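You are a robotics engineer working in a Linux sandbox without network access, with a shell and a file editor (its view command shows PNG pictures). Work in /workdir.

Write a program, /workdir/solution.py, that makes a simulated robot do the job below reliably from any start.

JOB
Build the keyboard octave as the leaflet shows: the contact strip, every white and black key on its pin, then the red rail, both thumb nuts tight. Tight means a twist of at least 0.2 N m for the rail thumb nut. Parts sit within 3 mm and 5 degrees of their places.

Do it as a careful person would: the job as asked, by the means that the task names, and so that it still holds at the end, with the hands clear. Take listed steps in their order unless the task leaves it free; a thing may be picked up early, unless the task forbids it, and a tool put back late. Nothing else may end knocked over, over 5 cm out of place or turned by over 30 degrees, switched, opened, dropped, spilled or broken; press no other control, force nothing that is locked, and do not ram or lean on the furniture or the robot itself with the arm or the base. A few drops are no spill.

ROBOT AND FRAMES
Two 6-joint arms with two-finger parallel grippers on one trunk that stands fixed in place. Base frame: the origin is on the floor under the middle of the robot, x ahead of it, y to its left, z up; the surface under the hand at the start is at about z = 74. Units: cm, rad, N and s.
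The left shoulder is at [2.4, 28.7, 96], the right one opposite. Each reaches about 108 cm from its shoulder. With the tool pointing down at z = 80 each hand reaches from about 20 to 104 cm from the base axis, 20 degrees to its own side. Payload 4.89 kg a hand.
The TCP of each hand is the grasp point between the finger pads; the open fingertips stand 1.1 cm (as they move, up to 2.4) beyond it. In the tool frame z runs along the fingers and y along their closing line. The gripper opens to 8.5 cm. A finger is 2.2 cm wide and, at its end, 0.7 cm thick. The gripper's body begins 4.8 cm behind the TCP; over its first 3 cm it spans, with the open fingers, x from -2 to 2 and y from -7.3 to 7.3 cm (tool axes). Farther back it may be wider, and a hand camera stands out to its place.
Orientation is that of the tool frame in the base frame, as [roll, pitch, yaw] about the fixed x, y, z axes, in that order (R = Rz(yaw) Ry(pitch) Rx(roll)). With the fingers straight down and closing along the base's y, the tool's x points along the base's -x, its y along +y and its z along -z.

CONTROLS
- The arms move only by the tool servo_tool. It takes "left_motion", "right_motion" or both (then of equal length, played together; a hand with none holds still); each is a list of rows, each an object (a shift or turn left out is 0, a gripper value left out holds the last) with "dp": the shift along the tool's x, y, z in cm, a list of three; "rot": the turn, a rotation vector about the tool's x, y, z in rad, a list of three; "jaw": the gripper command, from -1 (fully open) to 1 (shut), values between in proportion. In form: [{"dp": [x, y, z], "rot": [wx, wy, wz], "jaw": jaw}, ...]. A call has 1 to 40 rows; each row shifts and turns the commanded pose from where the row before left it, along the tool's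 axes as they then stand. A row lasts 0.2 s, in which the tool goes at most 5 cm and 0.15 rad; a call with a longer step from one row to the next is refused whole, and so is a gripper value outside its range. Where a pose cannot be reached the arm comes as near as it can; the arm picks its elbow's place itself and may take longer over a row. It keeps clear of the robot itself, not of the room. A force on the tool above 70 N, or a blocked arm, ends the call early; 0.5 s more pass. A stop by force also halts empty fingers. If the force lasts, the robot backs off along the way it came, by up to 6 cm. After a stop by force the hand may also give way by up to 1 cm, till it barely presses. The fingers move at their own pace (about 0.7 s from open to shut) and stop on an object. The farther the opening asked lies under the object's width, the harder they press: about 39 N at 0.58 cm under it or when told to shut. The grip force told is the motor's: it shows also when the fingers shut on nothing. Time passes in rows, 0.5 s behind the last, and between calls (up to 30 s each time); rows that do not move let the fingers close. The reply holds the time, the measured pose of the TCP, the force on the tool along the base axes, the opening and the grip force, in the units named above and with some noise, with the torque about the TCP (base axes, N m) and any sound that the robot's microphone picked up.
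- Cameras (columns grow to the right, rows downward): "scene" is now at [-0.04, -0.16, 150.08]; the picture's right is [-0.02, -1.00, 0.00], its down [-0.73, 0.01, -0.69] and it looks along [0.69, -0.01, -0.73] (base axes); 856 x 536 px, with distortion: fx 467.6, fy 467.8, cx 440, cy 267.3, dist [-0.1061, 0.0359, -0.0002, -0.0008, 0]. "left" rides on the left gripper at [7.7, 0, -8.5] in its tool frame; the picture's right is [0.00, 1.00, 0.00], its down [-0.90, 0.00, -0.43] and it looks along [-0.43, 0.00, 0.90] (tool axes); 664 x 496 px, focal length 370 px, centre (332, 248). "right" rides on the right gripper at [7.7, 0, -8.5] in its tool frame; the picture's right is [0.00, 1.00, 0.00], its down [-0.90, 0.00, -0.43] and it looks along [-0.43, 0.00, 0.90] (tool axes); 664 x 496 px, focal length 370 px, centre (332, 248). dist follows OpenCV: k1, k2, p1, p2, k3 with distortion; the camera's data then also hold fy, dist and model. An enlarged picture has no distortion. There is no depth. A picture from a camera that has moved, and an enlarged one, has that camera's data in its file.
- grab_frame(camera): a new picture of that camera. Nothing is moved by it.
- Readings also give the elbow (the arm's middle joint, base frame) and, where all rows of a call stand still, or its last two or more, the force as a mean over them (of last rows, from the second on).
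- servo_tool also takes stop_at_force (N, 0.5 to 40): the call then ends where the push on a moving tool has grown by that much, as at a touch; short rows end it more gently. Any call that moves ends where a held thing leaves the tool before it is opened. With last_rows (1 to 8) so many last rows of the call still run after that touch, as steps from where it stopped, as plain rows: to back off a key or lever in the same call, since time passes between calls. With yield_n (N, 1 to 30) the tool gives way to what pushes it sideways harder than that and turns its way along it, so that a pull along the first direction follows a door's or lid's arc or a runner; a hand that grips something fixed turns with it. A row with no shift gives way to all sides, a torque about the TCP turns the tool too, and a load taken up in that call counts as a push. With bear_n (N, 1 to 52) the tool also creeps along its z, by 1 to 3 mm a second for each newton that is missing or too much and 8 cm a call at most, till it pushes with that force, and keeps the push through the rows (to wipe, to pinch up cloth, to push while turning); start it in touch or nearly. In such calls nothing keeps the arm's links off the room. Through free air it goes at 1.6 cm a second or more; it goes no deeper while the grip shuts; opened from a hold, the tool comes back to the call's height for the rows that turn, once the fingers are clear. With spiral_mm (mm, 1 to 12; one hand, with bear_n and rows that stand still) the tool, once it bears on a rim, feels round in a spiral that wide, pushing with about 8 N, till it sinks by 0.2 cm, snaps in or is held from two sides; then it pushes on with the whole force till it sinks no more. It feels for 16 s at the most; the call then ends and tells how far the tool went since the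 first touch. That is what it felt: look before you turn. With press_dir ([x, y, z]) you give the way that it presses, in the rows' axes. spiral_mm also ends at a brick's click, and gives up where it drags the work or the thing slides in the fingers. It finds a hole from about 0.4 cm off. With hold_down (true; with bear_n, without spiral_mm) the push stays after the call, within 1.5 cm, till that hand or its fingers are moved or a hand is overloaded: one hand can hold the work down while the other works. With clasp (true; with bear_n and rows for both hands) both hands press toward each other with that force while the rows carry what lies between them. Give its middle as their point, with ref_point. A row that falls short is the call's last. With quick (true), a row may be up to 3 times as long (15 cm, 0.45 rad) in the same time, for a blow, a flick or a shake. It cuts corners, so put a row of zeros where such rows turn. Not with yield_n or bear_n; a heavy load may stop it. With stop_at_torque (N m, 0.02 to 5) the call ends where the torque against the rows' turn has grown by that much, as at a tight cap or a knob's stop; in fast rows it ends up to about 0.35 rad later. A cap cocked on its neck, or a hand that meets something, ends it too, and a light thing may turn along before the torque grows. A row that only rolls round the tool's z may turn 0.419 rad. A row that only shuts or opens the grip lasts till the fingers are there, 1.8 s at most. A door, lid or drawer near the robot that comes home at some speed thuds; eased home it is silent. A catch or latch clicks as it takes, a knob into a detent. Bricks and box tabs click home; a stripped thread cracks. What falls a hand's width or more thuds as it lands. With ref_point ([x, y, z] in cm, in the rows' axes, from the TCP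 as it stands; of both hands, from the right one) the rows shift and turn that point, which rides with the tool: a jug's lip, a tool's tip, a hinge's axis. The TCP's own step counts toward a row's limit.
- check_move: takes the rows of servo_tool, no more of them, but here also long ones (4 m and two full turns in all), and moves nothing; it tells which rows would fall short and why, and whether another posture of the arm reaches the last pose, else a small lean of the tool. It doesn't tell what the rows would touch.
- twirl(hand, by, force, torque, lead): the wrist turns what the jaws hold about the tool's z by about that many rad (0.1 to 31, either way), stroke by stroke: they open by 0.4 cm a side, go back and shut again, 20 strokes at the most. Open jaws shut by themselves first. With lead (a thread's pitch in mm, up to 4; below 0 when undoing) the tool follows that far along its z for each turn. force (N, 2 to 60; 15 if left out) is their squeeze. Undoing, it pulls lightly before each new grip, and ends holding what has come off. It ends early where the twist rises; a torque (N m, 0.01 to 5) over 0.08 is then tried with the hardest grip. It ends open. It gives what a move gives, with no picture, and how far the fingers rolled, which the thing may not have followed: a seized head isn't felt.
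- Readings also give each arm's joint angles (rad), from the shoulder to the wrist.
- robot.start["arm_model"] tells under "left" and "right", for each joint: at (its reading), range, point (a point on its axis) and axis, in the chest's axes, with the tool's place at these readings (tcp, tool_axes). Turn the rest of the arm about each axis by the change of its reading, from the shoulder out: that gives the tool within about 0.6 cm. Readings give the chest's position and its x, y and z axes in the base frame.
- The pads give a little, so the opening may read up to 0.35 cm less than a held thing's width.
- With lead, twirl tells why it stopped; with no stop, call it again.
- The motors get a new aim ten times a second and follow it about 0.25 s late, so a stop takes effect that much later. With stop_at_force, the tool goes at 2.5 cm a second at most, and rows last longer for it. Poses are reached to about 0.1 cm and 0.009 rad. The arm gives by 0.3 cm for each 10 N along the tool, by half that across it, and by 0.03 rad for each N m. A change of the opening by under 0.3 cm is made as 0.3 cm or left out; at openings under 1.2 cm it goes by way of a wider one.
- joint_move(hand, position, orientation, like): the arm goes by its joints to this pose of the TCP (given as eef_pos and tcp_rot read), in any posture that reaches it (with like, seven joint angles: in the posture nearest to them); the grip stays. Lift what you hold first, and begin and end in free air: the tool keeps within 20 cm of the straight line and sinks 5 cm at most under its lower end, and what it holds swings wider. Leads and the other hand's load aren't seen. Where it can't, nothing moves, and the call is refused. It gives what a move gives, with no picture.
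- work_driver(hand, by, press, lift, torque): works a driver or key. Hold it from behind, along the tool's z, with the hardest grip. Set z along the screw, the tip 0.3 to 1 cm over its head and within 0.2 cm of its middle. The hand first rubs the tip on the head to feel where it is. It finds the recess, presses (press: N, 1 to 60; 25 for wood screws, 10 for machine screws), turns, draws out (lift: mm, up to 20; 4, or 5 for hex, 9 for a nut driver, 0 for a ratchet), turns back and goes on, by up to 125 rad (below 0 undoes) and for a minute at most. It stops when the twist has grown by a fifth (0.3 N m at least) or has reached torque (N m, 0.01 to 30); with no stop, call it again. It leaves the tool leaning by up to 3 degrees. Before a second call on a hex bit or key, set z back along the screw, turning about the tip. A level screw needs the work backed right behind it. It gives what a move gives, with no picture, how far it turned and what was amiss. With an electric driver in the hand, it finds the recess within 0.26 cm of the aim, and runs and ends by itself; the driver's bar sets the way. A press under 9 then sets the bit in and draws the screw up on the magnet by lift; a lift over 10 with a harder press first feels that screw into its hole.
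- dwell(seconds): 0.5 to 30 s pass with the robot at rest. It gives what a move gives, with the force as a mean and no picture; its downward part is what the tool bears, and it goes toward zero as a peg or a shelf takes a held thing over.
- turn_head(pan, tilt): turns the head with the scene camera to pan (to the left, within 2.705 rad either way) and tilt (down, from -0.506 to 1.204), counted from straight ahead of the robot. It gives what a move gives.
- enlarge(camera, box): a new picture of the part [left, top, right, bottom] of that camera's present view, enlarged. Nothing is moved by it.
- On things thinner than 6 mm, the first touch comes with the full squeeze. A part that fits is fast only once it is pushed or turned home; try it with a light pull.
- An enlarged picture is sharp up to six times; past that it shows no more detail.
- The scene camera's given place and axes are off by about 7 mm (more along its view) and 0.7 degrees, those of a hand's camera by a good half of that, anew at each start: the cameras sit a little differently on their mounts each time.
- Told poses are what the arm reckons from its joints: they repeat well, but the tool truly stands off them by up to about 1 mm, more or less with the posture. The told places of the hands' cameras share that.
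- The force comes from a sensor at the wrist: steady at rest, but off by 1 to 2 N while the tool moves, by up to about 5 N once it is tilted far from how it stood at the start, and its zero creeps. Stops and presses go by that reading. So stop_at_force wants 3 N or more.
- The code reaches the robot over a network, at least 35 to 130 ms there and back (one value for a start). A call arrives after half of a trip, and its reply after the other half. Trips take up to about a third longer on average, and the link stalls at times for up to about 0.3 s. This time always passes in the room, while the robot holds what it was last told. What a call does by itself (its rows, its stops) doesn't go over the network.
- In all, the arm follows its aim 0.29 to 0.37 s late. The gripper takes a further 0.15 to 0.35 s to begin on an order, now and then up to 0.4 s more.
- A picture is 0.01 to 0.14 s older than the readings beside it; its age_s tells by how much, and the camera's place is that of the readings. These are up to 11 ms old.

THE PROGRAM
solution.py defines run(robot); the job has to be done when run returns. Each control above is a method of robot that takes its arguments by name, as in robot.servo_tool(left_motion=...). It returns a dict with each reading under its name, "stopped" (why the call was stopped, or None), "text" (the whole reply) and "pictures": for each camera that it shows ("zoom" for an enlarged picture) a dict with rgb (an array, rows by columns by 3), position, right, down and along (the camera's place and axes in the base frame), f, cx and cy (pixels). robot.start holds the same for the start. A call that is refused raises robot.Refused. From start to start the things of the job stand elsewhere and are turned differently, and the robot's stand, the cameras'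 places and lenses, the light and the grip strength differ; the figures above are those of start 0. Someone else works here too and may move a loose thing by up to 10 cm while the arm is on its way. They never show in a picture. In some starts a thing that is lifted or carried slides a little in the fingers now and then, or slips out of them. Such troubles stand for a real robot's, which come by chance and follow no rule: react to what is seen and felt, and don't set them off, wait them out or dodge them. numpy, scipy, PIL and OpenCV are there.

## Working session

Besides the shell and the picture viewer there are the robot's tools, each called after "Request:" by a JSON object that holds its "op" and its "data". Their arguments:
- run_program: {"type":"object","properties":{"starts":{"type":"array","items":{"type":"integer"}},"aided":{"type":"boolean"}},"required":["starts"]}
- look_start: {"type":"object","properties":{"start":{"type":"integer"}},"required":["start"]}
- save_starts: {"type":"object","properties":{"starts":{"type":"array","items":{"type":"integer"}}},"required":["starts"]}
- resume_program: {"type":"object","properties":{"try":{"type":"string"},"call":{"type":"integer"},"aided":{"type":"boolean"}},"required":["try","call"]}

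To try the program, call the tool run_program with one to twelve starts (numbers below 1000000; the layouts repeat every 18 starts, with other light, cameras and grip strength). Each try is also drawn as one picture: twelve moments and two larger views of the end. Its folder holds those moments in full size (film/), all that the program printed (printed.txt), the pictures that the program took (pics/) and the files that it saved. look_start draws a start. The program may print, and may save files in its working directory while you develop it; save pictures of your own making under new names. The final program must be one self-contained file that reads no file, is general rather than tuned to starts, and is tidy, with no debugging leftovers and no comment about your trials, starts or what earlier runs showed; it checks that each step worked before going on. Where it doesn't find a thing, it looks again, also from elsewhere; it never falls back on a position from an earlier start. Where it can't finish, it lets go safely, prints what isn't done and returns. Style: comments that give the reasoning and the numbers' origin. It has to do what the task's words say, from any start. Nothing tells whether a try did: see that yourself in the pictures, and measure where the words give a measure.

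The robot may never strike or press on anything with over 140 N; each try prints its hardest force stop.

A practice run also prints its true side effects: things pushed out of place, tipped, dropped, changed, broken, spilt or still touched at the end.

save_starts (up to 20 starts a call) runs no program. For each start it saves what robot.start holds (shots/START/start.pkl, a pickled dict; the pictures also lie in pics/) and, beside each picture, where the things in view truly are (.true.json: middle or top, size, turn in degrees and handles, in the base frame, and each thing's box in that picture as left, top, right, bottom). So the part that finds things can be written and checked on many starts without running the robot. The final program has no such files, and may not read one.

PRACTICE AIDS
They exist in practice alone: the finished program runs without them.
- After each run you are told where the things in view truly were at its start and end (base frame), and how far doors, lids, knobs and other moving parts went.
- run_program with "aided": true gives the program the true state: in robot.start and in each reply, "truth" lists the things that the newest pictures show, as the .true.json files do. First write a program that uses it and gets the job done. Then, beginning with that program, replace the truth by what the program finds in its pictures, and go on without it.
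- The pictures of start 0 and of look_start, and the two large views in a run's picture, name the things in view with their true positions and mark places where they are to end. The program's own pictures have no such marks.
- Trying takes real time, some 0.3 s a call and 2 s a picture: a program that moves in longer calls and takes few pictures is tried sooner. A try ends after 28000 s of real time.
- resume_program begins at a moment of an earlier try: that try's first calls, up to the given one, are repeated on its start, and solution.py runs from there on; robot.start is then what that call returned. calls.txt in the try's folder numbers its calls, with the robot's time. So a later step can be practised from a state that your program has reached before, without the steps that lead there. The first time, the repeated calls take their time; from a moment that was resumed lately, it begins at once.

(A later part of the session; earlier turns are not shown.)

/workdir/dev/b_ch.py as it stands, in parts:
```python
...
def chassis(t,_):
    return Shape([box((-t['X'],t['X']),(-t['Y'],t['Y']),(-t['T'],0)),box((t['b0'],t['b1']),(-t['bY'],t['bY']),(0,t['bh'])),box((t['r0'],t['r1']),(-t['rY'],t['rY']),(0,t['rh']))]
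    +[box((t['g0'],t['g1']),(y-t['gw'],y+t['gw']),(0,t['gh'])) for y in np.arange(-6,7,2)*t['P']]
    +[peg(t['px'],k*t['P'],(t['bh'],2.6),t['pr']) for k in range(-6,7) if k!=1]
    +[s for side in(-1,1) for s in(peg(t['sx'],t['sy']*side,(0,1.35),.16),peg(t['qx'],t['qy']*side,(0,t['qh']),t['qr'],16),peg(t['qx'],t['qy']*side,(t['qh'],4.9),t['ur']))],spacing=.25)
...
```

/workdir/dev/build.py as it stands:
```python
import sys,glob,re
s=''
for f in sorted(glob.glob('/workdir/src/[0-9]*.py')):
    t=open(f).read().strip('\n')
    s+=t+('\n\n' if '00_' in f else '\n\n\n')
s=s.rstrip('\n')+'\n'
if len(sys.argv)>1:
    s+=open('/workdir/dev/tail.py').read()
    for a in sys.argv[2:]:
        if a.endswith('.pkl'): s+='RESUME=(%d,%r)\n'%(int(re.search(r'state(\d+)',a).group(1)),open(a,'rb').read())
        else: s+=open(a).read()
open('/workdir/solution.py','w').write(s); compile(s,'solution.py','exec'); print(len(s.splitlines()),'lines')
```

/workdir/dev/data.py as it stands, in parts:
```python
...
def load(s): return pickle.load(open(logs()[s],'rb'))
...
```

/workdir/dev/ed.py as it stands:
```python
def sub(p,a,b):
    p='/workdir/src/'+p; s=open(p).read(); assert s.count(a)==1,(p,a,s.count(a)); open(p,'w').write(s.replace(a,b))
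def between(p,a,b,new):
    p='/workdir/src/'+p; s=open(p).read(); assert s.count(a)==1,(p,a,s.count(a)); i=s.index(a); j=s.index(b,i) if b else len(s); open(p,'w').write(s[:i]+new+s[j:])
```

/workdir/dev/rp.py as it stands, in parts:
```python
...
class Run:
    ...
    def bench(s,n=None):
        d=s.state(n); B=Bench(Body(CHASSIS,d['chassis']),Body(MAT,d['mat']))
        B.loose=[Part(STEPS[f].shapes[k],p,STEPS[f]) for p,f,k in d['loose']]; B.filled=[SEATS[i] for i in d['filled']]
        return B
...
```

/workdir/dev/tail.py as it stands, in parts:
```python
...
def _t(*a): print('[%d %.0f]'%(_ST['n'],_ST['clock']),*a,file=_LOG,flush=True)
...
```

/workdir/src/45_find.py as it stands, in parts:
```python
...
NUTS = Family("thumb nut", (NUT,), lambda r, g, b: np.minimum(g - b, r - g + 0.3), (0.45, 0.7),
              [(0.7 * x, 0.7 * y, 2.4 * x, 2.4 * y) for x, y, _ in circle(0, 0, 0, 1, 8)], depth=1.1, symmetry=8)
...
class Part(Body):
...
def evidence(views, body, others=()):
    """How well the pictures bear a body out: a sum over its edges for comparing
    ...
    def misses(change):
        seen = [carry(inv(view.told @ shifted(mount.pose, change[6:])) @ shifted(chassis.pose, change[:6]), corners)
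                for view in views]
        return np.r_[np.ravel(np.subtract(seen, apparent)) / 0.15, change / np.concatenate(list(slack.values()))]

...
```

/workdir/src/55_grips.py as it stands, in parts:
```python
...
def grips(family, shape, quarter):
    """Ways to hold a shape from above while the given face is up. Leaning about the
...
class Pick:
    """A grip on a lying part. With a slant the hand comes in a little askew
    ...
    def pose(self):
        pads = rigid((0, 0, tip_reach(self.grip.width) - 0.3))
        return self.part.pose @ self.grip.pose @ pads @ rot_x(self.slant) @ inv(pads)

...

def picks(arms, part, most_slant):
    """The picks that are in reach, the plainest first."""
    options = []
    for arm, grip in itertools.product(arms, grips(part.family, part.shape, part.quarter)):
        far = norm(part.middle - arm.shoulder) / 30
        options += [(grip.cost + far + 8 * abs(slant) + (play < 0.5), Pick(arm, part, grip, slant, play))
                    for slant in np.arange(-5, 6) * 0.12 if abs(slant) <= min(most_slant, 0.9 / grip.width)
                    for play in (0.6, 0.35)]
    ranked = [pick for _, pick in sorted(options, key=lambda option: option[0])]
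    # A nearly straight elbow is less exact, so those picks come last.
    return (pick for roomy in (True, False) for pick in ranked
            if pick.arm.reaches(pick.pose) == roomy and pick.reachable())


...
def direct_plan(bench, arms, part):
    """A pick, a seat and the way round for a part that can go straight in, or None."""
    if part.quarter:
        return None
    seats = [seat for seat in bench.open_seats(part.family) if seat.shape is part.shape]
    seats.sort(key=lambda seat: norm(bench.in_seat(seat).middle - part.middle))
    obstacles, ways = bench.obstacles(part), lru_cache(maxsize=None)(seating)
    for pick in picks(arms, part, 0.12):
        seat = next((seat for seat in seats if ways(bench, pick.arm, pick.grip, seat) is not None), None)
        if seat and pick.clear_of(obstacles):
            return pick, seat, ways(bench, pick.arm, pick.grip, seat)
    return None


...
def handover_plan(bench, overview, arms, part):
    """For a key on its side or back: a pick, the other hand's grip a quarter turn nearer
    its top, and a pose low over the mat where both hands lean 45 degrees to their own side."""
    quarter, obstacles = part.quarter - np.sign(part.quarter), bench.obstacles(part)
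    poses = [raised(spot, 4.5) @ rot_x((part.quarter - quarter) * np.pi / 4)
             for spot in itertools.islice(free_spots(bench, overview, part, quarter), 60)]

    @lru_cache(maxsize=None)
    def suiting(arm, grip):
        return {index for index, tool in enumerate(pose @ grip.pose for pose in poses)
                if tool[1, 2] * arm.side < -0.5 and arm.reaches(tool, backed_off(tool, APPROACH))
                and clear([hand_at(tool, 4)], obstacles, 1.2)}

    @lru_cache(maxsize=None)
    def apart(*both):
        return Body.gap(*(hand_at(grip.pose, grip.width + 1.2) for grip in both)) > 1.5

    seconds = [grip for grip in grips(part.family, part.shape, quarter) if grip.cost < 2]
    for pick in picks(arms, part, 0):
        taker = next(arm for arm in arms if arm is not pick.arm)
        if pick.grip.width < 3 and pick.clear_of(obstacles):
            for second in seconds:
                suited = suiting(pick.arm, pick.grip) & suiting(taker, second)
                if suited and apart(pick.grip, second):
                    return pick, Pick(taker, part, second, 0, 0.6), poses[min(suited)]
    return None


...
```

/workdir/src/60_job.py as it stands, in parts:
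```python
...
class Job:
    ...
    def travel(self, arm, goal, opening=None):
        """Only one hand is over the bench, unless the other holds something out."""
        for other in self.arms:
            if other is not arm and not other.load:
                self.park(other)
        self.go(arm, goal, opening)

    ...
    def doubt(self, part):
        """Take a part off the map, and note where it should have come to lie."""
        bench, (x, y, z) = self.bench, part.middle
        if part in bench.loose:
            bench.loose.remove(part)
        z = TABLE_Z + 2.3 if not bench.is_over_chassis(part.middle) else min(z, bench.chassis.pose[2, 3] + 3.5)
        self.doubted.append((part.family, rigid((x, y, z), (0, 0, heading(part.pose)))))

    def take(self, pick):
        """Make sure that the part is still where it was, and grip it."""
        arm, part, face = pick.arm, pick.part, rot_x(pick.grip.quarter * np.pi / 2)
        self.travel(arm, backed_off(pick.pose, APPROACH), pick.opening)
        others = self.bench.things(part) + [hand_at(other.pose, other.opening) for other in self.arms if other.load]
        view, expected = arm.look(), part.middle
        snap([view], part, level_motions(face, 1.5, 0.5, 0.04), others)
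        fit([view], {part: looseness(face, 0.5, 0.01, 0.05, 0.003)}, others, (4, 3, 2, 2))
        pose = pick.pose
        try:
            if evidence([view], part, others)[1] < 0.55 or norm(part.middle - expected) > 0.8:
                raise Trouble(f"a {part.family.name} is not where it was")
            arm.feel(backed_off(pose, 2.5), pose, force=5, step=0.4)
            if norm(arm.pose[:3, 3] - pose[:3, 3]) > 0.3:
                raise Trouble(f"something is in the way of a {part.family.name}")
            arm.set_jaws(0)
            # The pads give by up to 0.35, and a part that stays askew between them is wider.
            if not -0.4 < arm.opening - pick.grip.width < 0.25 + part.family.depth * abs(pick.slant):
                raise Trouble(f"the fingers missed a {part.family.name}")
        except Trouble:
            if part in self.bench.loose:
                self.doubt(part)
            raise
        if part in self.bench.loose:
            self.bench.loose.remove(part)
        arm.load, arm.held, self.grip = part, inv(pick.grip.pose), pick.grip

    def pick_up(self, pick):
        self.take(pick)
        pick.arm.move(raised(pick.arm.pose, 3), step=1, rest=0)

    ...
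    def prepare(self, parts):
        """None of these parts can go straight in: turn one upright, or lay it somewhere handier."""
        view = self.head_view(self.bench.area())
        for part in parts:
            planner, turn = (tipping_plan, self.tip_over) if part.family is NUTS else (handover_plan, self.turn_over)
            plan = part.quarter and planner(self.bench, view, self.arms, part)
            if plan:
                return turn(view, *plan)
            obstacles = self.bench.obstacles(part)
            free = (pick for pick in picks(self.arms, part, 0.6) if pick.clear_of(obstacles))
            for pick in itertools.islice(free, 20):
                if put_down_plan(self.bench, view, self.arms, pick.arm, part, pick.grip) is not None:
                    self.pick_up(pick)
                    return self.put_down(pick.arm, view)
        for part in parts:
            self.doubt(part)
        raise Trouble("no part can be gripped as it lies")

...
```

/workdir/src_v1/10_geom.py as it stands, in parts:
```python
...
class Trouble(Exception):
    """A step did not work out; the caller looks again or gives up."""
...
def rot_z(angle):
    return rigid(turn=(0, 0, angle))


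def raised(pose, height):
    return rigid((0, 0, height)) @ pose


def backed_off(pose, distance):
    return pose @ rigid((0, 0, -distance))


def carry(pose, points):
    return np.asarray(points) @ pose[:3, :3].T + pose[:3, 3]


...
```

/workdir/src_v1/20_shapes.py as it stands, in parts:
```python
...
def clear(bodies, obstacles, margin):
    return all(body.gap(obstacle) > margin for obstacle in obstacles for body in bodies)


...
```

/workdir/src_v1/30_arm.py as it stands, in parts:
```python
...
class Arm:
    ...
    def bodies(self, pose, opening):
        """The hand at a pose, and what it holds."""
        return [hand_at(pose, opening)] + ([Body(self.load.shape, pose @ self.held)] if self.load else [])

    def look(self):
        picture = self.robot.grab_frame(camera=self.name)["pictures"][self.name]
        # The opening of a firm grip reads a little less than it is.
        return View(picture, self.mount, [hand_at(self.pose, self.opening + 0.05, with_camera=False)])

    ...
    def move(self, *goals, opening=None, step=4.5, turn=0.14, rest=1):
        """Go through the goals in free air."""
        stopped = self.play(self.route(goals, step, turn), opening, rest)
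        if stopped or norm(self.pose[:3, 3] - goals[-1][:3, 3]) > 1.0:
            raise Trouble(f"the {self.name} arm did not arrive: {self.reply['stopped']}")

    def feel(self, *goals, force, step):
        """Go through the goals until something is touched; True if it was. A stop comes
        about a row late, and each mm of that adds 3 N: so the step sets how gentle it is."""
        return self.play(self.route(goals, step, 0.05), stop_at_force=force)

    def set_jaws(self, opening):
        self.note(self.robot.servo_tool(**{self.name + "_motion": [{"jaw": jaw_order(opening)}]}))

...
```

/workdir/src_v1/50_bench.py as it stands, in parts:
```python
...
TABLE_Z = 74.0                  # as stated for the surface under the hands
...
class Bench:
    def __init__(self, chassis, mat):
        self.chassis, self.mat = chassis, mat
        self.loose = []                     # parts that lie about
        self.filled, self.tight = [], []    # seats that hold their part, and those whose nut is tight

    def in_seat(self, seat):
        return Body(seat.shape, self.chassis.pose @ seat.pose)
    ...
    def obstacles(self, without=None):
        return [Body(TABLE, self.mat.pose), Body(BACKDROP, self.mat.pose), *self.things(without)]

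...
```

```bash
cd /workdir && cat > dev/tmp.py <<'EOF'
from ed import *
between('55_grips.py',"def picks(","    ranked = ",'''def picks(bench, arms, part, most_slant):
    """The picks that are in reach, the plainest first. Something that is not on the map,
    such as a stick, may be in a finger's way, so a place that has failed counts against a pick."""
    options = []
    for arm, grip in itertools.product(arms, grips(part.family, part.shape, part.quarter)):
        tool = part.pose @ grip.pose
        failures = sum(norm(tool[:3, 3] - other[:3, 3]) < 1.3 and abs(tool[:3, 1] @ other[:3, 1]) > 0.9
                       for other in bench.misses)
        cost = grip.cost + norm(part.middle - arm.shoulder) / 30 + failures
        options += [(cost + 8 * abs(slant) + (play < 0.5), Pick(arm, part, grip, slant, play))
                    for slant in np.arange(-5, 6) * 0.12 if abs(slant) <= min(most_slant, 0.9 / grip.width)
                    for play in (0.6, 0.35)]
''')
sub('55_grips.py',"picks(arms, part, 0.12)","picks(bench, arms, part, 0.12)")
sub('55_grips.py',"picks(arms, part, 0)","picks(bench, arms, part, 0)")
sub('60_job.py',"picks(self.arms, part, 0.6)","picks(self.bench, self.arms, part, 0.6)")
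sub('50_bench.py',"""        self.filled, self.tight = [], []    # seats that hold their part, and those whose nut is tight
""","""        self.filled, self.tight = [], []    # seats that hold their part, and those whose nut is tight
        self.misses = []                    # tool poses at which a grip has failed
""")
between('60_job.py',"        pose = pick.pose\n","    def pick_up",'''        pose, loose = pick.pose, part in self.bench.loose
        if evidence([view], part, others)[1] < 0.55 or norm(part.middle - expected) > 0.8:
            if loose:
                self.doubt(part)
            raise Trouble(f"a {part.family.name} is not where it was")
        arm.feel(backed_off(pose, 2.5), pose, force=5, step=0.4)
        arrived = norm(arm.pose[:3, 3] - pose[:3, 3]) < 0.3
        if arrived:
            arm.set_jaws(0)
        # The pads give by up to 0.35, and a part that stays askew between them is wider.
        if not (arrived and -0.4 < arm.opening - pick.grip.width < 0.25 + part.family.depth * abs(pick.slant)):
            self.bench.misses.append(pose)
            if loose:
                self.doubt(part)
            raise Trouble(f"the fingers missed a {part.family.name}")
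        if loose:
            self.bench.loose.remove(part)
        arm.load, arm.held, self.grip = part, inv(pick.grip.pose), pick.grip

''')
EOF
sed -n '/    def take/,/    def pick_up/p' src/60_job.py
```

```text
    def take(self, pick):
        """Make sure that the part is still where it was, and grip it."""
        arm, part, face = pick.arm, pick.part, rot_x(pick.grip.quarter * np.pi / 2)
        self.travel(arm, backed_off(pick.pose, APPROACH), pick.opening)
        others = self.bench.things(part) + [hand_at(other.pose, other.opening) for other in self.arms if other.load]
        view, expected = arm.look(), part.middle
        snap([view], part, level_motions(face, 1.5, 0.5, 0.04), others)
        fit([view], {part: looseness(face, 0.5, 0.01, 0.05, 0.003)}, others, (4, 3, 2, 2))
        pose = pick.pose
        try:
            if evidence([view], part, others)[1] < 0.55 or norm(part.middle - expected) > 0.8:
                raise Trouble(f"a {part.family.name} is not where it was")
            arm.feel(backed_off(pose, 2.5), pose, force=5, step=0.4)
            if norm(arm.pose[:3, 3] - pose[:3, 3]) > 0.3:
                raise Trouble(f"something is in the way of a {part.family.name}")
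            arm.set_jaws(0)
            # The pads give by up to 0.35, and a part that stays askew between them is wider.
            if not -0.4 < arm.opening - pick.grip.width < 0.25 + part.family.depth * abs(pick.slant):
                raise Trouble(f"the fingers missed a {part.family.name}")
        except Trouble:
            if part in self.bench.loose:
                self.doubt(part)
            raise
        if part in self.bench.loose:
            self.bench.loose.remove(part)
        arm.load, arm.held, self.grip = part, inv(pick.grip.pose), pick.grip

    def pick_up(self, pick):
        def take_hold():
            arm.move(tool(start), rest=0)
            arm.set_jaws(0)
            if arm.opening < 1:     # no more than the stud
                self.bench.filled.remove(seat)
                self.doubt(Part(NUT, nut.pose, NUTS))
                raise Trouble(f"the {seat.name} is not on its stud")

        def go_back():
            arm.set_jaws(NUT_OPENING)
            swing(middle + wrap(heading(inv(nut.pose) @ arm.pose @ inv(grip.pose)) - middle), start)

        def tighten():
            """The most twist that the nut takes. The pads roll up to 0.7 rad on its knurl before they bite."""
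            idle, twists = arm.twist(nut.middle), []
            take_hold()
            for angle in np.arange(start, max(start - 1.3, end + 0.07), -0.07):
                swing(angle, angle - 0.07)
                twists.append(arm.twist(nut.middle) - idle)
                if twists[-1] > TIGHT:
                    break
            go_back()
            return max(twists)

        self.travel(arm, raised(tool(start), 3.5), NUT_OPENING)
        arm.feel(tool(start), force=5, step=0.4)
        if norm(difference(arm.pose, tool(start))[:3]) > 0.3:
            raise Trouble(f"something is in the way of the {seat.name}")
        # The nut has 6.3 turns to go; the rest is for what the pads lose in each stroke.
        for _ in range(int(10 * 2 * np.pi / (start - end))):
            take_hold()
            resisted = swing(start, end, stop_at_torque=0.15)
            go_back()
            twist = tighten() if resisted else 0
            if twist > TIGHT - 0.06:
                if self.press_home(arm, seat, tool(start)) > 0.3:
                    raise Trouble(f"the {seat.name} binds above the rail")
                print(f"The {seat.name} is tight at {twist:.2f} N m.")
                self.bench.tight.append(seat)
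                return
        raise Trouble(f"the {seat.name} does not get tight")

    def fit_one(self, family):
        """Bring one part of the family into its seat, or one step nearer to it."""
        bench = self.bench
        parts = sorted((part for part in bench.loose if part.family is family),
                       key=lambda part: norm(part.middle - bench.chassis.middle))
        if self.doubted or not parts:
            return self.survey(family)
        surplus = [part for part in parts if sum(other.shape is part.shape for other in parts)
                   > sum(seat.shape is part.shape for seat in bench.open_seats(family))]
        for part in surplus:
            self.doubt(part)
        if surplus:
            raise Trouble(f"one {family.name} has been taken for another kind")
        plan = next(filter(None, (direct_plan(bench, self.arms, part) for part in parts)), None)
        if plan is None:
            return self.prepare(parts)
        pick, seat, place = plan
        arm = pick.arm
        self.pick_up(pick)
        tool = self.insert(arm, seat, place)
        self.let_go(arm, RELEASE)
        if abs(self.press_home(arm, seat, tool) - seat.proud) > 0.3:
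            self.doubt(pick.part)
            raise Trouble(f"the {seat.name} did not go down")
        bench.filled.append(seat)

    def draw_back(self):
        """Lift both hands off the work, after noting what they no longer hold."""
        for arm in self.arms:
            arm.note(self.robot.dwell(seconds=0.5))
            if arm.load and arm.opening < self.grip.width - 0.5:
                self.doubt(arm.load)
                arm.load = None
            if not arm.load and 0.5 < arm.opening < FULL_OPEN - 1:
                arm.set_jaws(arm.opening + 0.6)
            if arm.pose[2, 3] < TABLE_Z + 13:
                arm.play(arm.route([raised(arm.pose, 3)], 1, 0.1))

    def recover(self):
        """Get both hands empty, and make sure of the chassis."""
        self.draw_back()
        if self.bench:
            view = self.head_view(self.bench.area())
            self.follow_chassis(view)
            for arm in self.arms:
                if arm.load:
                    self.put_down(arm, view)

    def next_step(self):
        """What is to be done next in the leaflet's order, or None."""
        if self.bench is None:
            return self.find_bench
        for seat in SEATS:
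            if seat not in self.bench.filled:
                return lambda: self.fit_one(seat.family)
            if seat.family is NUTS and seat not in self.bench.tight:
                return lambda: self.screw_down(seat)
        return None

    def clock(self):
        return max(arm.reply["clock"] for arm in self.arms)

    def build(self):
        """Work through the leaflet, for as long as it gets on."""
        left, deadline, shaken = None, np.inf, False
        while self.clock() < deadline:
            try:
                if shaken:
                    self.recover()
                shaken, step = False, self.next_step()
                if step is None:
                    return
                step()
            except (Trouble, self.robot.Refused) as trouble:
                print("Setback:", trouble)
                shaken = True
            if left is None or len(self.undone()) < left:
                left, deadline = len(self.undone()), self.clock() + PATIENCE

    def undone(self):
        filled, tight = (self.bench.filled, self.bench.tight) if self.bench else ((), ())
        return ([seat.name for seat in SEATS if seat not in filled]
                + ["tightening the " + seat.name for seat in SEATS if seat.family is NUTS and seat not in tight])

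    def leave(self):
        """End with the hands empty and clear. What cannot be laid on the mat is set down where it is."""
        with suppress(Trouble):
            if self.undone():
                self.recover()
        for arm in self.arms:
            with suppress(Trouble):
                if arm.load:
                    arm.feel(raised(arm.pose, TABLE_Z - arm.pose[2, 3]), force=4, step=0.4)
                    self.let_go(arm, 0.5)
                    arm.move(raised(arm.pose, 5))
                self.park(arm)


def run(robot):
    job = Job(robot)
    try:
        job.build()
    finally:
        job.leave()
        undone = job.undone()
        print("Not done: " + ", ".join(undone) if undone else "The octave is built and both nuts are tight.")
```

```bash
cd /workdir && python - <<'EOF'
s=open('dev/tmp.py').read()
i=s.index("between('60_job.py',\"        pose = pick.pose")
s=s[:i]+'''sub('60_job.py',"""        except Trouble:
            if part in self.bench.loose:
""","""        except Trouble:
            self.bench.misses.append(pose)
            if part in self.bench.loose:
""")
'''
open('dev/tmp.py','w').write(s)
EOF
cd dev && python tmp.py && cd .. && grep -n "picks(" src/*.py dev/t_plan.py dev/t_tip.py; python dev/build.py && python dev/names.py | tail -3; cat /tmp/id0.txt /tmp/id1.txt | cut -c1-230
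```

```text
src/55_grips.py:78:def picks(bench, arms, part, most_slant):
src/55_grips.py:143:    for pick in picks(bench, arms, part, 0.12):
src/55_grips.py:196:    for pick in picks(bench, arms, part, 0):
src/60_job.py:286:            free = (pick for pick in picks(self.bench, self.arms, part, 0.6) if pick.clear_of(obstacles))
dev/t_plan.py:27:                for pick in itertools.islice((k for k in picks(arms,part,.6) if k.clear_of(ob)),20):
dev/t_tip.py:21:        for pick in itertools.islice((k for k in picks(arms,p,.6) if k.clear_of(ob)),20):
1778 lines
unused globals {'_', 'key_seat', 'STUD_Y', 'run'}
unused methods []
long []
??  016_start14 28 [ 87.19 -41.6 ] | black key0 [ 89.15 -43.74  75.41] h-152 r0 p-0 {'b': np.float64(0.99), 'a': 1.0} | was None | true None
??  016_start14 48 [100.94 -27.85] | black key0 [103.08 -29.38  76.13] h156 r0 p8 {'b': np.float64(0.96), 'a': 0.7} | was None | true None
```

```bash
cd /workdir && cat > dev/ex5.py <<'EOF'

# practice only: let the carried part fall at given fractions of its way
PATIENCE=3000; _D={'todo':list(DROPS),'from':None,'filled':None,'t':None}
_ins=Job.insert
def _insert(s,arm,seat,place):
    if _D['todo']:
        u,dx,dy,yaw=_D['todo'].pop(0); _D['t']=_ST['clock']
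        goal=raised(s.bench.chassis.pose@place@inv(arm.held),seat.entry+2)
        if _D['from'] is None: _D['from']=arm.load.middle
        at=_D['from']+(carry(goal@arm.held,arm.load.shape.middle)-_D['from'])*u+[dx,dy,0]
        pose=rot_z(yaw)@goal; pose[:3,3]=0; pose[:3,3]=at-carry(pose@arm.held,arm.load.shape.middle)
        pose[2,3]=max(goal[2,3],TABLE_Z+9)
        while not clear(arm.bodies(pose,arm.opening),s.bench.obstacles(),1.1): pose=raised(pose,.5)
        s.travel(arm,pose); arm.set_jaws(s.grip.width+.8); arm.move(raised(arm.pose,2)); arm.set_jaws(0); v=arm.look()
        _t('DROPPED',(u,dx,dy,yaw),pose[:3,3],[(t['centre'],t['yaw'],t['tilt']) for t in _ST['truth'] if seat.name.split()[-1] in t['name'] and 'nut' not in t['name'] or (seat.family is NUTS and 'nut' in t['name'])])
        raise Trouble('dropped')
    return _ins(s,arm,seat,place)
Job.insert=_insert
_ns2=Job.next_step
def _next2(s):
    if _D['filled'] is None: _D['filled']=len(s.bench.filled)
    if len(s.bench.filled)>_D['filled'] and not _D['todo'] or _D['t'] and _ST['clock']>_D['t']+420: return None
    return _ns2(s)
Job.next_step=_next2
EOF
echo "DROPS=[(0.45,-2,0,0.1),(0.75,0,0,0.05),(1.0,0.3,0.4,0.03),(0.9,-1,0,-0.2),(0.2,0,0,0)]" > /tmp/drops.py; ls runs/019_start20/state*.pkl | head -30 | tr '\n' ' '; python dev/build.py dev runs/019_start20/state095.pkl /tmp/drops.py dev/ex5.py; sleep 420; cat /tmp/id0.txt /tmp/id1.txt | cut -c1-230
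```

```text
runs/019_start20/state028.pkl runs/019_start20/state095.pkl runs/019_start20/state112.pkl runs/019_start20/state122.pkl runs/019_start20/state132.pkl runs/019_start20/state150.pkl runs/019_start20/state175.pkl runs/019_start20/state193.pkl runs/019_start20/state211.pkl runs/019_start20/state229.pkl runs/019_start20/state246.pkl runs/019_start20/state263.pkl runs/019_start20/state281.pkl runs/019_start20/state298.pkl runs/019_start20/state315.pkl runs/019_start20/state332.pkl runs/019_start20/state351.pkl runs/019_start20/state356.pkl runs/019_start20/state374.pkl runs/019_start20/state391.pkl runs/019_start20/state410.pkl runs/019_start20/state429.pkl runs/019_start20/state483.pkl runs/019_start20/state538.pkl 1924 lines
??  016_start14 28 [ 87.19 -41.6 ] | black key0 [ 89.15 -43.74  75.41] h-152 r0 p-0 {'b': np.float64(0.99), 'a': 1.0} | was None | true None
??  016_start14 251 [101.17 -27.73] | black key0 [103.11 -29.37  76.09] h156 r0 p8 {'b': np.float64(0.95), 'a': 0.63} | was None | true None
??  016_start14 279 [101.17 -27.73] | black key0 [103.07 -29.4   76.1 ] h156 r0 p8 {'b': np.float64(0.96), 'a': 0.63} | was None | true None
OK  016_start18 52 [ 59.28 -27.2 ] | black key0 [ 59.62 -27.7   75.44] h-84 r0 p0 {'b': np.float64(0.83), 'a': 0.84} | was (array([ 60.26, -28.07,  75.53]), -83.0, -27.0, -0.0) | true (array([ 59.8, -27.7,  75.4]), -174.0, 0.0)
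??  016_start3 198 [ 86.05 -39.42] | black key0 [ 88.55 -40.76  74.53] h-107 r-90 p0 {'b': np.float64(1.0), 'a': 0.91} | was None | true None
??  016_start3 260 [ 86.05 -39.67] | black key0 [ 88.54 -40.74  74.53] h-106 r-90 p-0 {'b': np.float64(0.97), 'a': 0.9} | was None | true None
??  016_start3 289 [88.8  34.83] | None {'b': np.float64(0.97), 'a': 0.9} | was None | true None
??  016_start3 374 [83.92 -3.08] | None {'b': None, 'a': None} | was (array([81.49, -2.71, 77.51]), -5.0, -108.0, 0.0) | true (array([81.6, -1.8, 78.1]), -95.0, 0.0)
??  016_start3 455 [81.17 -2.91] | black key0 [81.47 -0.98 80.65] h-5 r-26 p0 {'b': np.float64(0.8), 'a': 0.85} | was (array([81.56, -2.67, 77.6 ]), -5.0, -105.0, 0.0) | true (array([81.6, -1.8, 78.1]), -95.0, 0.0)
??  016_start3 473 [80.84 -2.63] | None {'b': None, 'a': None} | was (array([81.97, -3.38, 78.53]), 175.0, -152.0, -0.0) | true (array([81.6, -1.8, 78.1]), -95.0, 0.0)
??  016_start3 491 [81.33 -2.81] | black key0 [81.52 -0.27 79.86] h-5 r-93 p-0 {'b': np.float64(0.78), 'a': 0.63} | was (array([81.5 , -3.49, 77.74]), 175.0, -161.0, -0.0) | true (array([81.6, -1.8, 78.1]), -95.0, 0.0)
??  016_start37 81 [84.58 39.51] | contact strip0 [85.05 39.27 76.18] h90 r0 p0 {'b': np.float64(0.98), 'a': 0.0} | was (array([85.05, 39.27, 76.18]), 90.0, 0.0, -0.0) | true (array([85. , 39.5, 76.6]), -90.0, 0.0)
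OK  017_start21 302 [ 95.19 -22.14] | black key0 [ 98.17 -22.75  74.46] h-97 r-90 p-0 {'b': np.float64(0.99), 'a': 0.94} | was (array([ 97.17, -22.48,  72.62]), -96.0, 34.0, 2.0) | true (array([ 98.3, -22.6,  74.6]), 4.0, 90.0)
??  017_start21 657 [88.69 34.86] | None {'b': np.float64(0.98), 'a': 1.0} | was None | true None
??  016_start14 48 [100.94 -27.85] | black key0 [103.08 -29.38  76.13] h156 r0 p8 {'b': np.float64(0.96), 'a': 0.7} | was None | true None
OK  016_start18 298 [ 60.08 -27.67] | black key0 [ 60.05 -27.67  75.42] h-84 r0 p0 {'b': np.float64(0.85), 'a': 0.85} | was (array([ 60.64, -28.31,  74.41]), -83.0, 0.0, 0.0) | true (array([ 60.2, -27.6,  75.4]), -174.0, 0.0)
??  016_start3 28 [ 85.91 -39.8 ] | black key0 [ 88.52 -40.75  74.56] h-106 r-90 p-0 {'b': np.float64(0.97), 'a': 0.9} | was None | true None
??  016_start3 192 [ 72.06 -23.91] | None {'b': None, 'a': None} | was None | true None
??  016_start3 284 [ 86.8  -39.17] | black key0 [ 88.53 -40.74  74.53] h-106 r-90 p-0 {'b': np.float64(0.97), 'a': 0.89} | was None | true None
??  016_start3 294 [83.3  -4.17] | None {'b': None, 'a': None} | was (array([83.97, -3.09, 77.36]), 180.0, -58.0, 0.0) | true (array([81.1, -3.1, 77.6]), -90.0, 0.0)
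??  016_start3 446 [81.49 -2.71] | None {'b': None, 'a': None} | was (array([81.17, -2.91, 78.08]), -9.0, -105.0, 10.0) | true (array([81.6, -1.8, 78.1]), -95.0, 0.0)
??  016_start3 464 [81.56 -2.67] | None {'b': None, 'a': None} | was (array([80.84, -2.63, 77.58]), 175.0, 106.0, -0.0) | true (array([81.6, -1.8, 78.1]), -95.0, 0.0)
??  016_start3 482 [81.97 -3.38] | None {'b': None, 'a': None} | was (array([81.33, -2.81, 78.13]), -13.0, -87.0, -5.0) | true (array([81.6, -1.8, 78.1]), -95.0, 0.0)
OK  017_start21 54 [ 94.92 -22.38] | black key0 [ 98.17 -22.72  74.43] h-97 r-90 p-0 {'b': np.float64(0.99), 'a': 0.91} | was (array([ 96.31, -23.32,  78.16]), -91.0, 0.0, -13.0) | true (array([ 98.3, -22.6,  74.6]), 4.0, 90.0)
??  017_start21 296 [83.17  0.32] | black key0 [82.53 -1.89 80.21] h-0 r-86 p-0 {'b': np.float64(0.99), 'a': 0.97} | was None | true None
OK  017_start21 314 [ 96.51 -23.12] | black key0 [ 98.15 -22.76  74.46] h-97 r-90 p-0 {'b': np.float64(0.99), 'a': 0.95} | was (array([ 97.07, -23.83,  76.4 ]), -91.0, -90.0, -10.0) | true (array([ 98.3, -22.6,  74.6]), 4.0, 90.0)
```

Request:
{"op": "resume_program", "data": {"try": "019_start20", "call": 95, "aided": true}}

```text
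start 20: the program ran to its end; ended at 730 s after 166 calls; force stops 0; side effects: none; picture: runs/022_start20/film.png
truly, at the start (base frame, cm): contact strip middle [85.0, 29.5, 76.6], turned -90.0 degrees; red hinge rail middle [91.0, 29.5, 76.5], turned -90.0 degrees; right notched white key middle [72.0, 37.5, 76.0], turned -87.0 degrees; twice notched white key middle [59.2, -3.6, 75.7], turned 113.0 degrees; left notched white key middle [75.9, 46.8, 74.9], turned 91.0 degrees; right notched white key middle [72.0, -24.0, 76.0], turned -88.0 degrees; twice notched white key middle [72.0, 32.0, 76.0], turned -92.0 degrees; twice notched white key middle [72.0, -13.0, 76.0], turned -87.0 degrees; left notched white key middle [72.0, 26.5, 76.0], turned -88.0 degrees; loose black key middle [89.4, -17.2, 76.5], turned 61.0 degrees; loose black key middle [94.6, -3.5, 76.5], turned -47.0 degrees; loose black key middle [86.9, -27.7, 76.5], turned -32.0 degrees; loose black key middle [90.3, -38.6, 74.6], turned -24.0 degrees; loose black key middle [77.4, -40.0, 75.4], turned 70.0 degrees; rail thumb nut middle [69.0, -30.5, 75.7], turned -90.0 degrees; rail thumb nut middle [76.0, -30.5, 75.7], turned -90.0 degrees
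truly, at the end (base frame, cm): contact strip middle [85.0, 10.4, 76.7], turned -92.0 degrees; red hinge rail middle [91.0, 29.5, 76.5], turned -90.0 degrees; right notched white key middle [72.0, 37.5, 76.0], turned -87.0 degrees; twice notched white key middle [59.2, -3.6, 75.7], turned 113.0 degrees; left notched white key middle [75.9, 46.8, 74.9], turned 91.0 degrees; right notched white key middle [72.0, -24.0, 76.0], turned -88.0 degrees; twice notched white key middle [72.0, 32.0, 76.0], turned -92.0 degrees; twice notched white key middle [72.0, -13.0, 76.0], turned -87.0 degrees; left notched white key middle [72.0, 26.5, 76.0], turned -88.0 degrees; loose black key middle [89.4, -17.2, 76.5], turned 61.0 degrees; loose black key middle [94.6, -3.5, 76.5], turned -47.0 degrees; loose black key middle [86.9, -27.7, 76.5], turned -32.0 degrees; loose black key middle [90.3, -38.6, 74.6], turned -24.0 degrees; loose black key middle [77.4, -40.0, 75.4], turned 70.0 degrees; rail thumb nut middle [69.0, -30.5, 75.7], turned -90.0 degrees; rail thumb nut middle [76.0, -30.5, 75.7], turned -90.0 degrees
Setback: dropped
Setback: dropped
Setback: no part can be gripped as it lies
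Setback: no part can be gripped as it lies
Setback: no part can be gripped as it lies
Setback: no part can be gripped as it lies
Setback: no part can be gripped as it lies
Setback: no part can be gripped as it lies
Not done: contact strip, white key C, white key D, white key E, white key F, white key G, white key A, white key B, black key C sharp, black key D sharp, black key F sharp, black key G sharp, black key A sharp, rail, left thumb nut, right thumb nut, tightening the left thumb nut, tightening the right thumb nut
```

```bash
cd /workdir && cp dev/final_v1.py solution.py && cut -c1-240 runs/022_start20/trace.txt | head -70; tail -8 /tmp/id0.txt | cut -c1-200; tail -8 /tmp/id1.txt | cut -c1-200; ls runs/022_start20/pics | tail -12
```

```text
[96 0] state saved; filled 0
[96 0] take contact strip0 [84.87 29.57 76.34] h90 r0 p-0 l x0.0 z-0.05 lean0.00 fl0 sl0.00 pl0.60 w2.00
[100 230]   took: refit [-0.06 -0.12  0.   -0.01 -0.12  0.07] open 1.99 off [ 0.01  0.05  0.03 -0.11  0.23  0.14] true contact stri [84.9, 29.5, 76.6] yaw-90.0 tilt0
[106 237] DROPPED (0.45, -2, 0, 0.1) [81.97 18.05 83.  ] [([81.1, 18.0, 76.0], -90.0, 3)]
[106 237] recover
[111 244]   chassis [81.04  4.04]
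[111 244] state saved; filled 0
[111 244] survey contact strip
[115 250] inspect contact strip [81.99 18.08] -> [('contact strip0 [80.95 18.09 75.77] h90 r0 p-3', 'true contact stri [81.1, 18.0, 76.0] yaw-90.0 tilt3')]
[115 250]  missing [0, 0, 0, 0, 0] mat [78.98  4.04 75.08]
[115 250] state saved; filled 0
[115 250] take contact strip0 [80.95 18.09 75.77] h90 r0 p-3 l x0.0 z-0.05 lean0.00 fl0 sl0.00 pl0.60 w2.00
[119 261]   took: refit [-0.05 -0.12  0.   -0.01 -0.19  0.09] open 1.99 off [-0.07  0.05  0.04 -0.32 -0.21 -0.2 ] true contact stri [81.0, 18.0, 76.0] yaw-90.0 tilt3
[125 268] DROPPED (0.75, 0, 0, 0.05) [83.3  10.41 83.  ] [([85.0, 10.4, 76.7], -92.0, 95)]
[125 268] recover
[130 275]   chassis [81.04  4.04]
[130 275] state saved; filled 0
[130 275] survey contact strip
[134 281] inspect contact strip [83.27 10.34] -> []
[140 291] inspect contact strip [85.73 24.04] -> []
[144 295] inspect contact strip [87.48 21.54] -> []
[144 295] SWEEP
[166 329] inspect contact strip [87.23 16.54] -> []
[168 334] inspect contact strip [90.73  9.04] -> []
[172 340] inspect contact strip [85.23 10.54] -> [('contact strip0 [85.05 10.55 75.79] h88 r8 p-1', 'true contact stri [85.0, 10.4, 76.7] yaw-92.0 tilt95')]
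[172 340]  missing [0, 0, 0, 0, 0] mat [78.98  4.04 75.08]
[172 340] state saved; filled 0
[174 362] recover
[177 377]   chassis [81.04  4.04]
[177 377] state saved; filled 0
[177 377] survey contact strip
[181 383] inspect contact strip [85.05 10.55] -> [('contact strip0 [84.97  8.96 75.88] h88 r6 p-0', 'true contact stri [85.0, 10.4, 76.7] yaw-92.0 tilt95')]
[181 383]  missing [0, 0, 0, 0, 0] mat [78.98  4.04 75.08]
[181 383] state saved; filled 0
[183 414] recover
[186 429]   chassis [81.04  4.04]
[186 429] state saved; filled 0
[186 429] survey contact strip
[190 436] inspect contact strip [84.97  8.96] -> [('contact strip0 [85.02  9.85 75.88] h88 r6 p-0', 'true contact stri [85.0, 10.4, 76.7] yaw-92.0 tilt95')]
[190 436]  missing [0, 0, 0, 0, 0] mat [78.98  4.04 75.08]
[190 436] state saved; filled 0
[192 468] recover
[195 488]   chassis [81.04  4.04]
[195 488] state saved; filled 0
[195 488] survey contact strip
[199 495] inspect contact strip [85.02  9.85] -> [('contact strip0 [85.02  9.52 75.81] h88 r4 p-0', 'true contact stri [85.0, 10.4, 76.7] yaw-92.0 tilt95')]
[199 495]  missing [0, 0, 0, 0, 0] mat [78.98  4.04 75.08]
[199 495] state saved; filled 0
[201 528] recover
[204 550]   chassis [81.04  4.04]
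[204 550] state saved; filled 0
[204 550] survey contact strip
[208 556] inspect contact strip [85.02  9.52] -> []
[214 567] inspect contact strip [85.73 24.04] -> []
[218 571] inspect contact strip [87.48 21.54] -> []
[218 571] SWEEP
[238 603] inspect contact strip [86.98 16.29] -> []
[240 608] inspect contact strip [90.73  9.04] -> []
[244 614] inspect contact strip [85.23 10.54] -> [('contact strip0 [85.03 10.53 75.83] h88 r8 p-1', 'true contact stri [85.0, 10.4, 76.7] yaw-92.0 tilt95')]
[244 614]  missing [0, 0, 0, 0, 0] mat [78.98  4.04 75.08]
[244 614] state saved; filled 0
[246 644] recover
[249 661]   chassis [81.04  4.04]
[249 661] state saved; filled 0
[249 661] survey contact strip
[253 667] inspect contact strip [85.03 10.53] -> [('contact strip0 [85.03 10.03 75.89] h88 r6 p-1', 'true contact stri [85.0, 10.4, 76.7] yaw-92.0 tilt95')]
[253 667]  missing [0, 0, 0, 0, 0] mat [78.98  4.04 75.08]
[253 667] state saved; filled 0
[255 701] recover
[258 726]   chassis [81.04  4.04]
OK  017_start55 838 [87.43 23.87] | thumb nut0 [87.42 23.9  79.98] h1 r179 p3 {'b': np.float64(0.91), 'a': 0.95} | was (array([87.42, 23.91, 79.68]), 1.0, -1.0, 2.0) | true (array([87.5, 23.9, 80.1]),
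OK  017_start55 890 [87.43 23.98] | thumb nut0 [87.45 23.96 79.96] h-0 r179 p4 {'b': np.float64(0.89), 'a': 0.94} | was (array([87.48, 23.96, 79.66]), 1.0, -2.0, 6.0) | true (array([87.5, 23.9, 80.1])
good 126 of 159 time 5.181065524503143 16.197335677000012
thumb nut 16 backed [0.89 0.89 0.91 0.92 0.93 0.94] alike [0.73 0.9  0.92 0.92]
white key 38 backed [0.98 0.99 0.99 0.99 0.99 0.99] alike [0.74 0.75 0.75 0.75]
rail 5 backed [0.79 0.99 0.99 0.99 1.  ] alike [1. 1. 1. 1.]
black key 63 backed [0.75 0.78 0.79 0.83 0.85 0.88] alike [0.84 0.85 0.85 0.9 ]
contact strip 4 backed [0.92 0.96 0.97 0.98] alike [0. 0. 0. 0.]
OK  017_start55 864 [87.39 23.9 ] | thumb nut0 [87.39 23.92 80.02] h1 r180 p2 {'b': np.float64(0.93), 'a': 0.95} | was (array([87.39, 23.92, 79.72]), 2.0, -1.0, 2.0) | true (array([87.5, 23.9, 80.1]),
OK  017_start55 916 [87.4  23.95] | thumb nut0 [87.44 23.98 79.99] h-3 r180 p3 {'b': np.float64(0.91), 'a': 0.95} | was (array([87.44, 23.97, 79.71]), -0.0, -1.0, 2.0) | true (array([87.5, 23.9, 80.1]
good 128 of 158 time 5.166823547227848 19.34521144300001
thumb nut 16 backed [0.9  0.91 0.92 0.93 0.93 0.95] alike [0.73 0.9  0.92 0.92]
black key 61 backed [0.85 0.85 0.89 0.9  0.9  0.92] alike [0.71 0.76 0.82 0.85]
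white key 40 backed [0.95 0.98 0.98 0.98 0.99 0.99] alike [0.7  0.74 0.74 0.74]
contact strip 5 backed [0.9  0.97 0.98 0.98 0.99] alike [0. 0. 0. 0.]
rail 6 backed [0.79 0.82 0.98 0.99 0.99 1.  ] alike [1. 1. 1. 1.]
289_zoom.json
289_zoom.png
291_left.json
291_left.png
293_left.json
293_left.png
296_zoom.json
296_zoom.png
299_zoom.json
299_zoom.png
302_zoom.json
302_zoom.png
```

View /workdir/runs/022_start20/film.png

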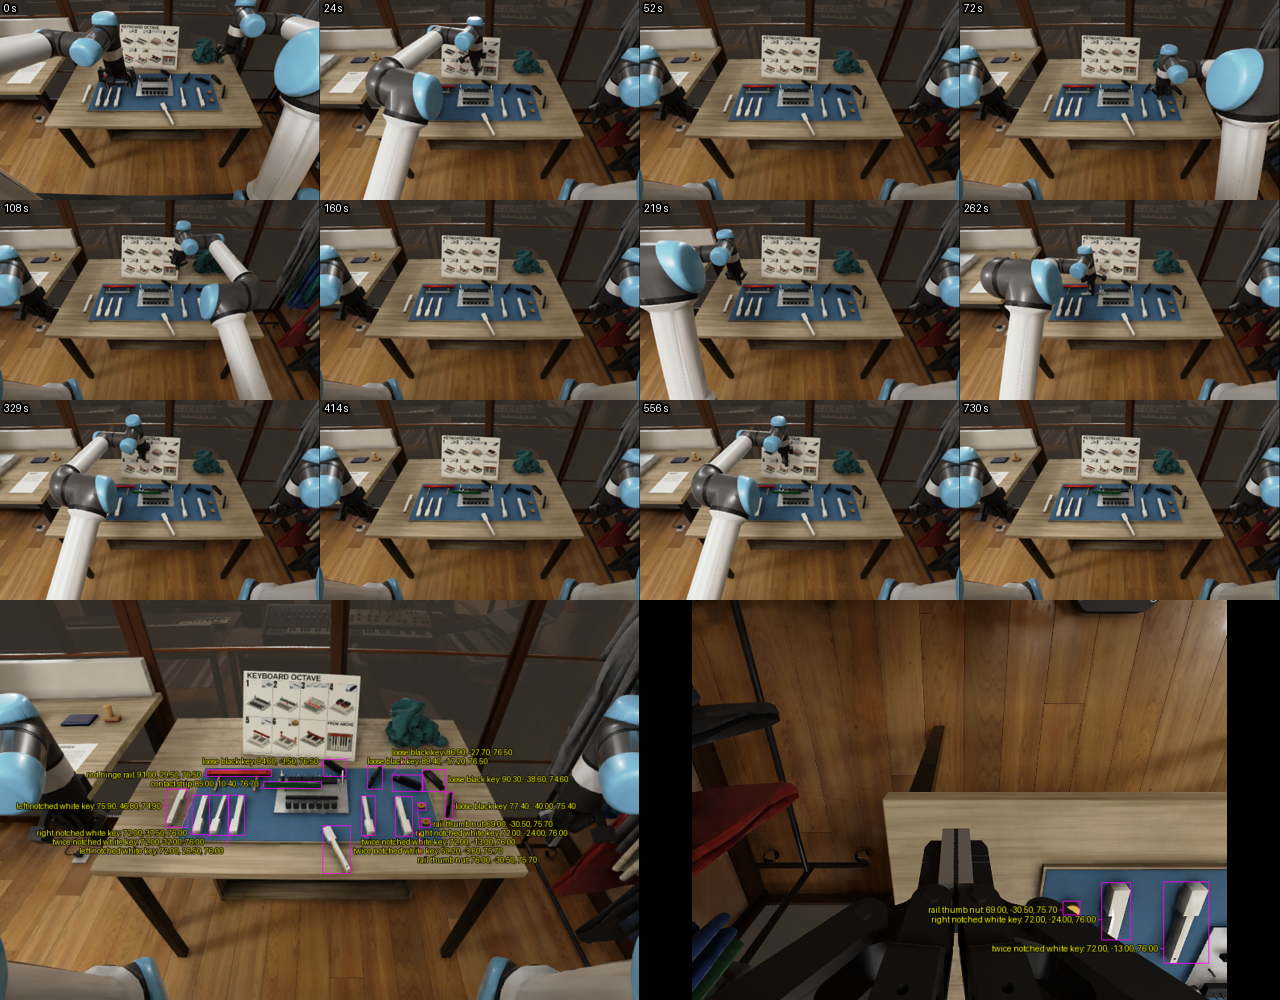

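```bash
cd /workdir && ls runs/022_start20/pics | grep png | tr '\n' ' ' | cut -c1-900; python - <<'EOF'
import cv2,glob,numpy as np
fs=sorted(f for f in glob.glob('/workdir/runs/022_start20/pics/*left.png'))
print([f.split('/')[-1] for f in fs][:14])
pick=[fs[-2],fs[-1]]+fs[6:8]
ims=[(255*(cv2.imread(f)/255.)**.75).astype(np.uint8) for f in pick]
cv2.imwrite('/workdir/pics/edge.png',np.vstack([np.hstack(ims[:2]),np.hstack(ims[2:])]))
EOF
```

```text
119_left.png 120_scene.png 122_left.png 131_left.png 136_zoom.png 139_left.png 141_left.png 143_left.png 152_left.png 157_zoom.png 160_left.png 162_left.png 164_zoom.png 166_left.png 168_left.png 170_left.png 173_left.png 175_left.png 177_left.png 179_left.png 181_left.png 185_right.png 187_right.png 189_right.png 191_right.png 194_left.png 197_left.png 199_left.png 201_left.png 203_left.png 206_zoom.png 209_zoom.png 211_left.png 214_left.png 217_zoom.png 220_zoom.png 222_left.png 224_left.png 227_zoom.png 230_zoom.png 233_left.png 235_left.png 238_zoom.png 241_zoom.png 243_left.png 246_left.png 248_zoom.png 250_left.png 252_left.png 254_left.png 256_left.png 258_left.png 260_left.png 262_left.png 264_left.png 268_right.png 270_right.png 272_right.png 274_right.png 277_left.png 279_left.png 281_left.png 283_left.png 286_zoom.png 289_zoom.png 291_left.png 293_left.png 296_zoom.png 299_zoo
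['119_left.png', '122_left.png', '131_left.png', '139_left.png', '141_left.png', '143_left.png', '152_left.png', '160_left.png', '162_left.png', '166_left.png', '168_left.png', '170_left.png', '173_left.png', '175_left.png']
```

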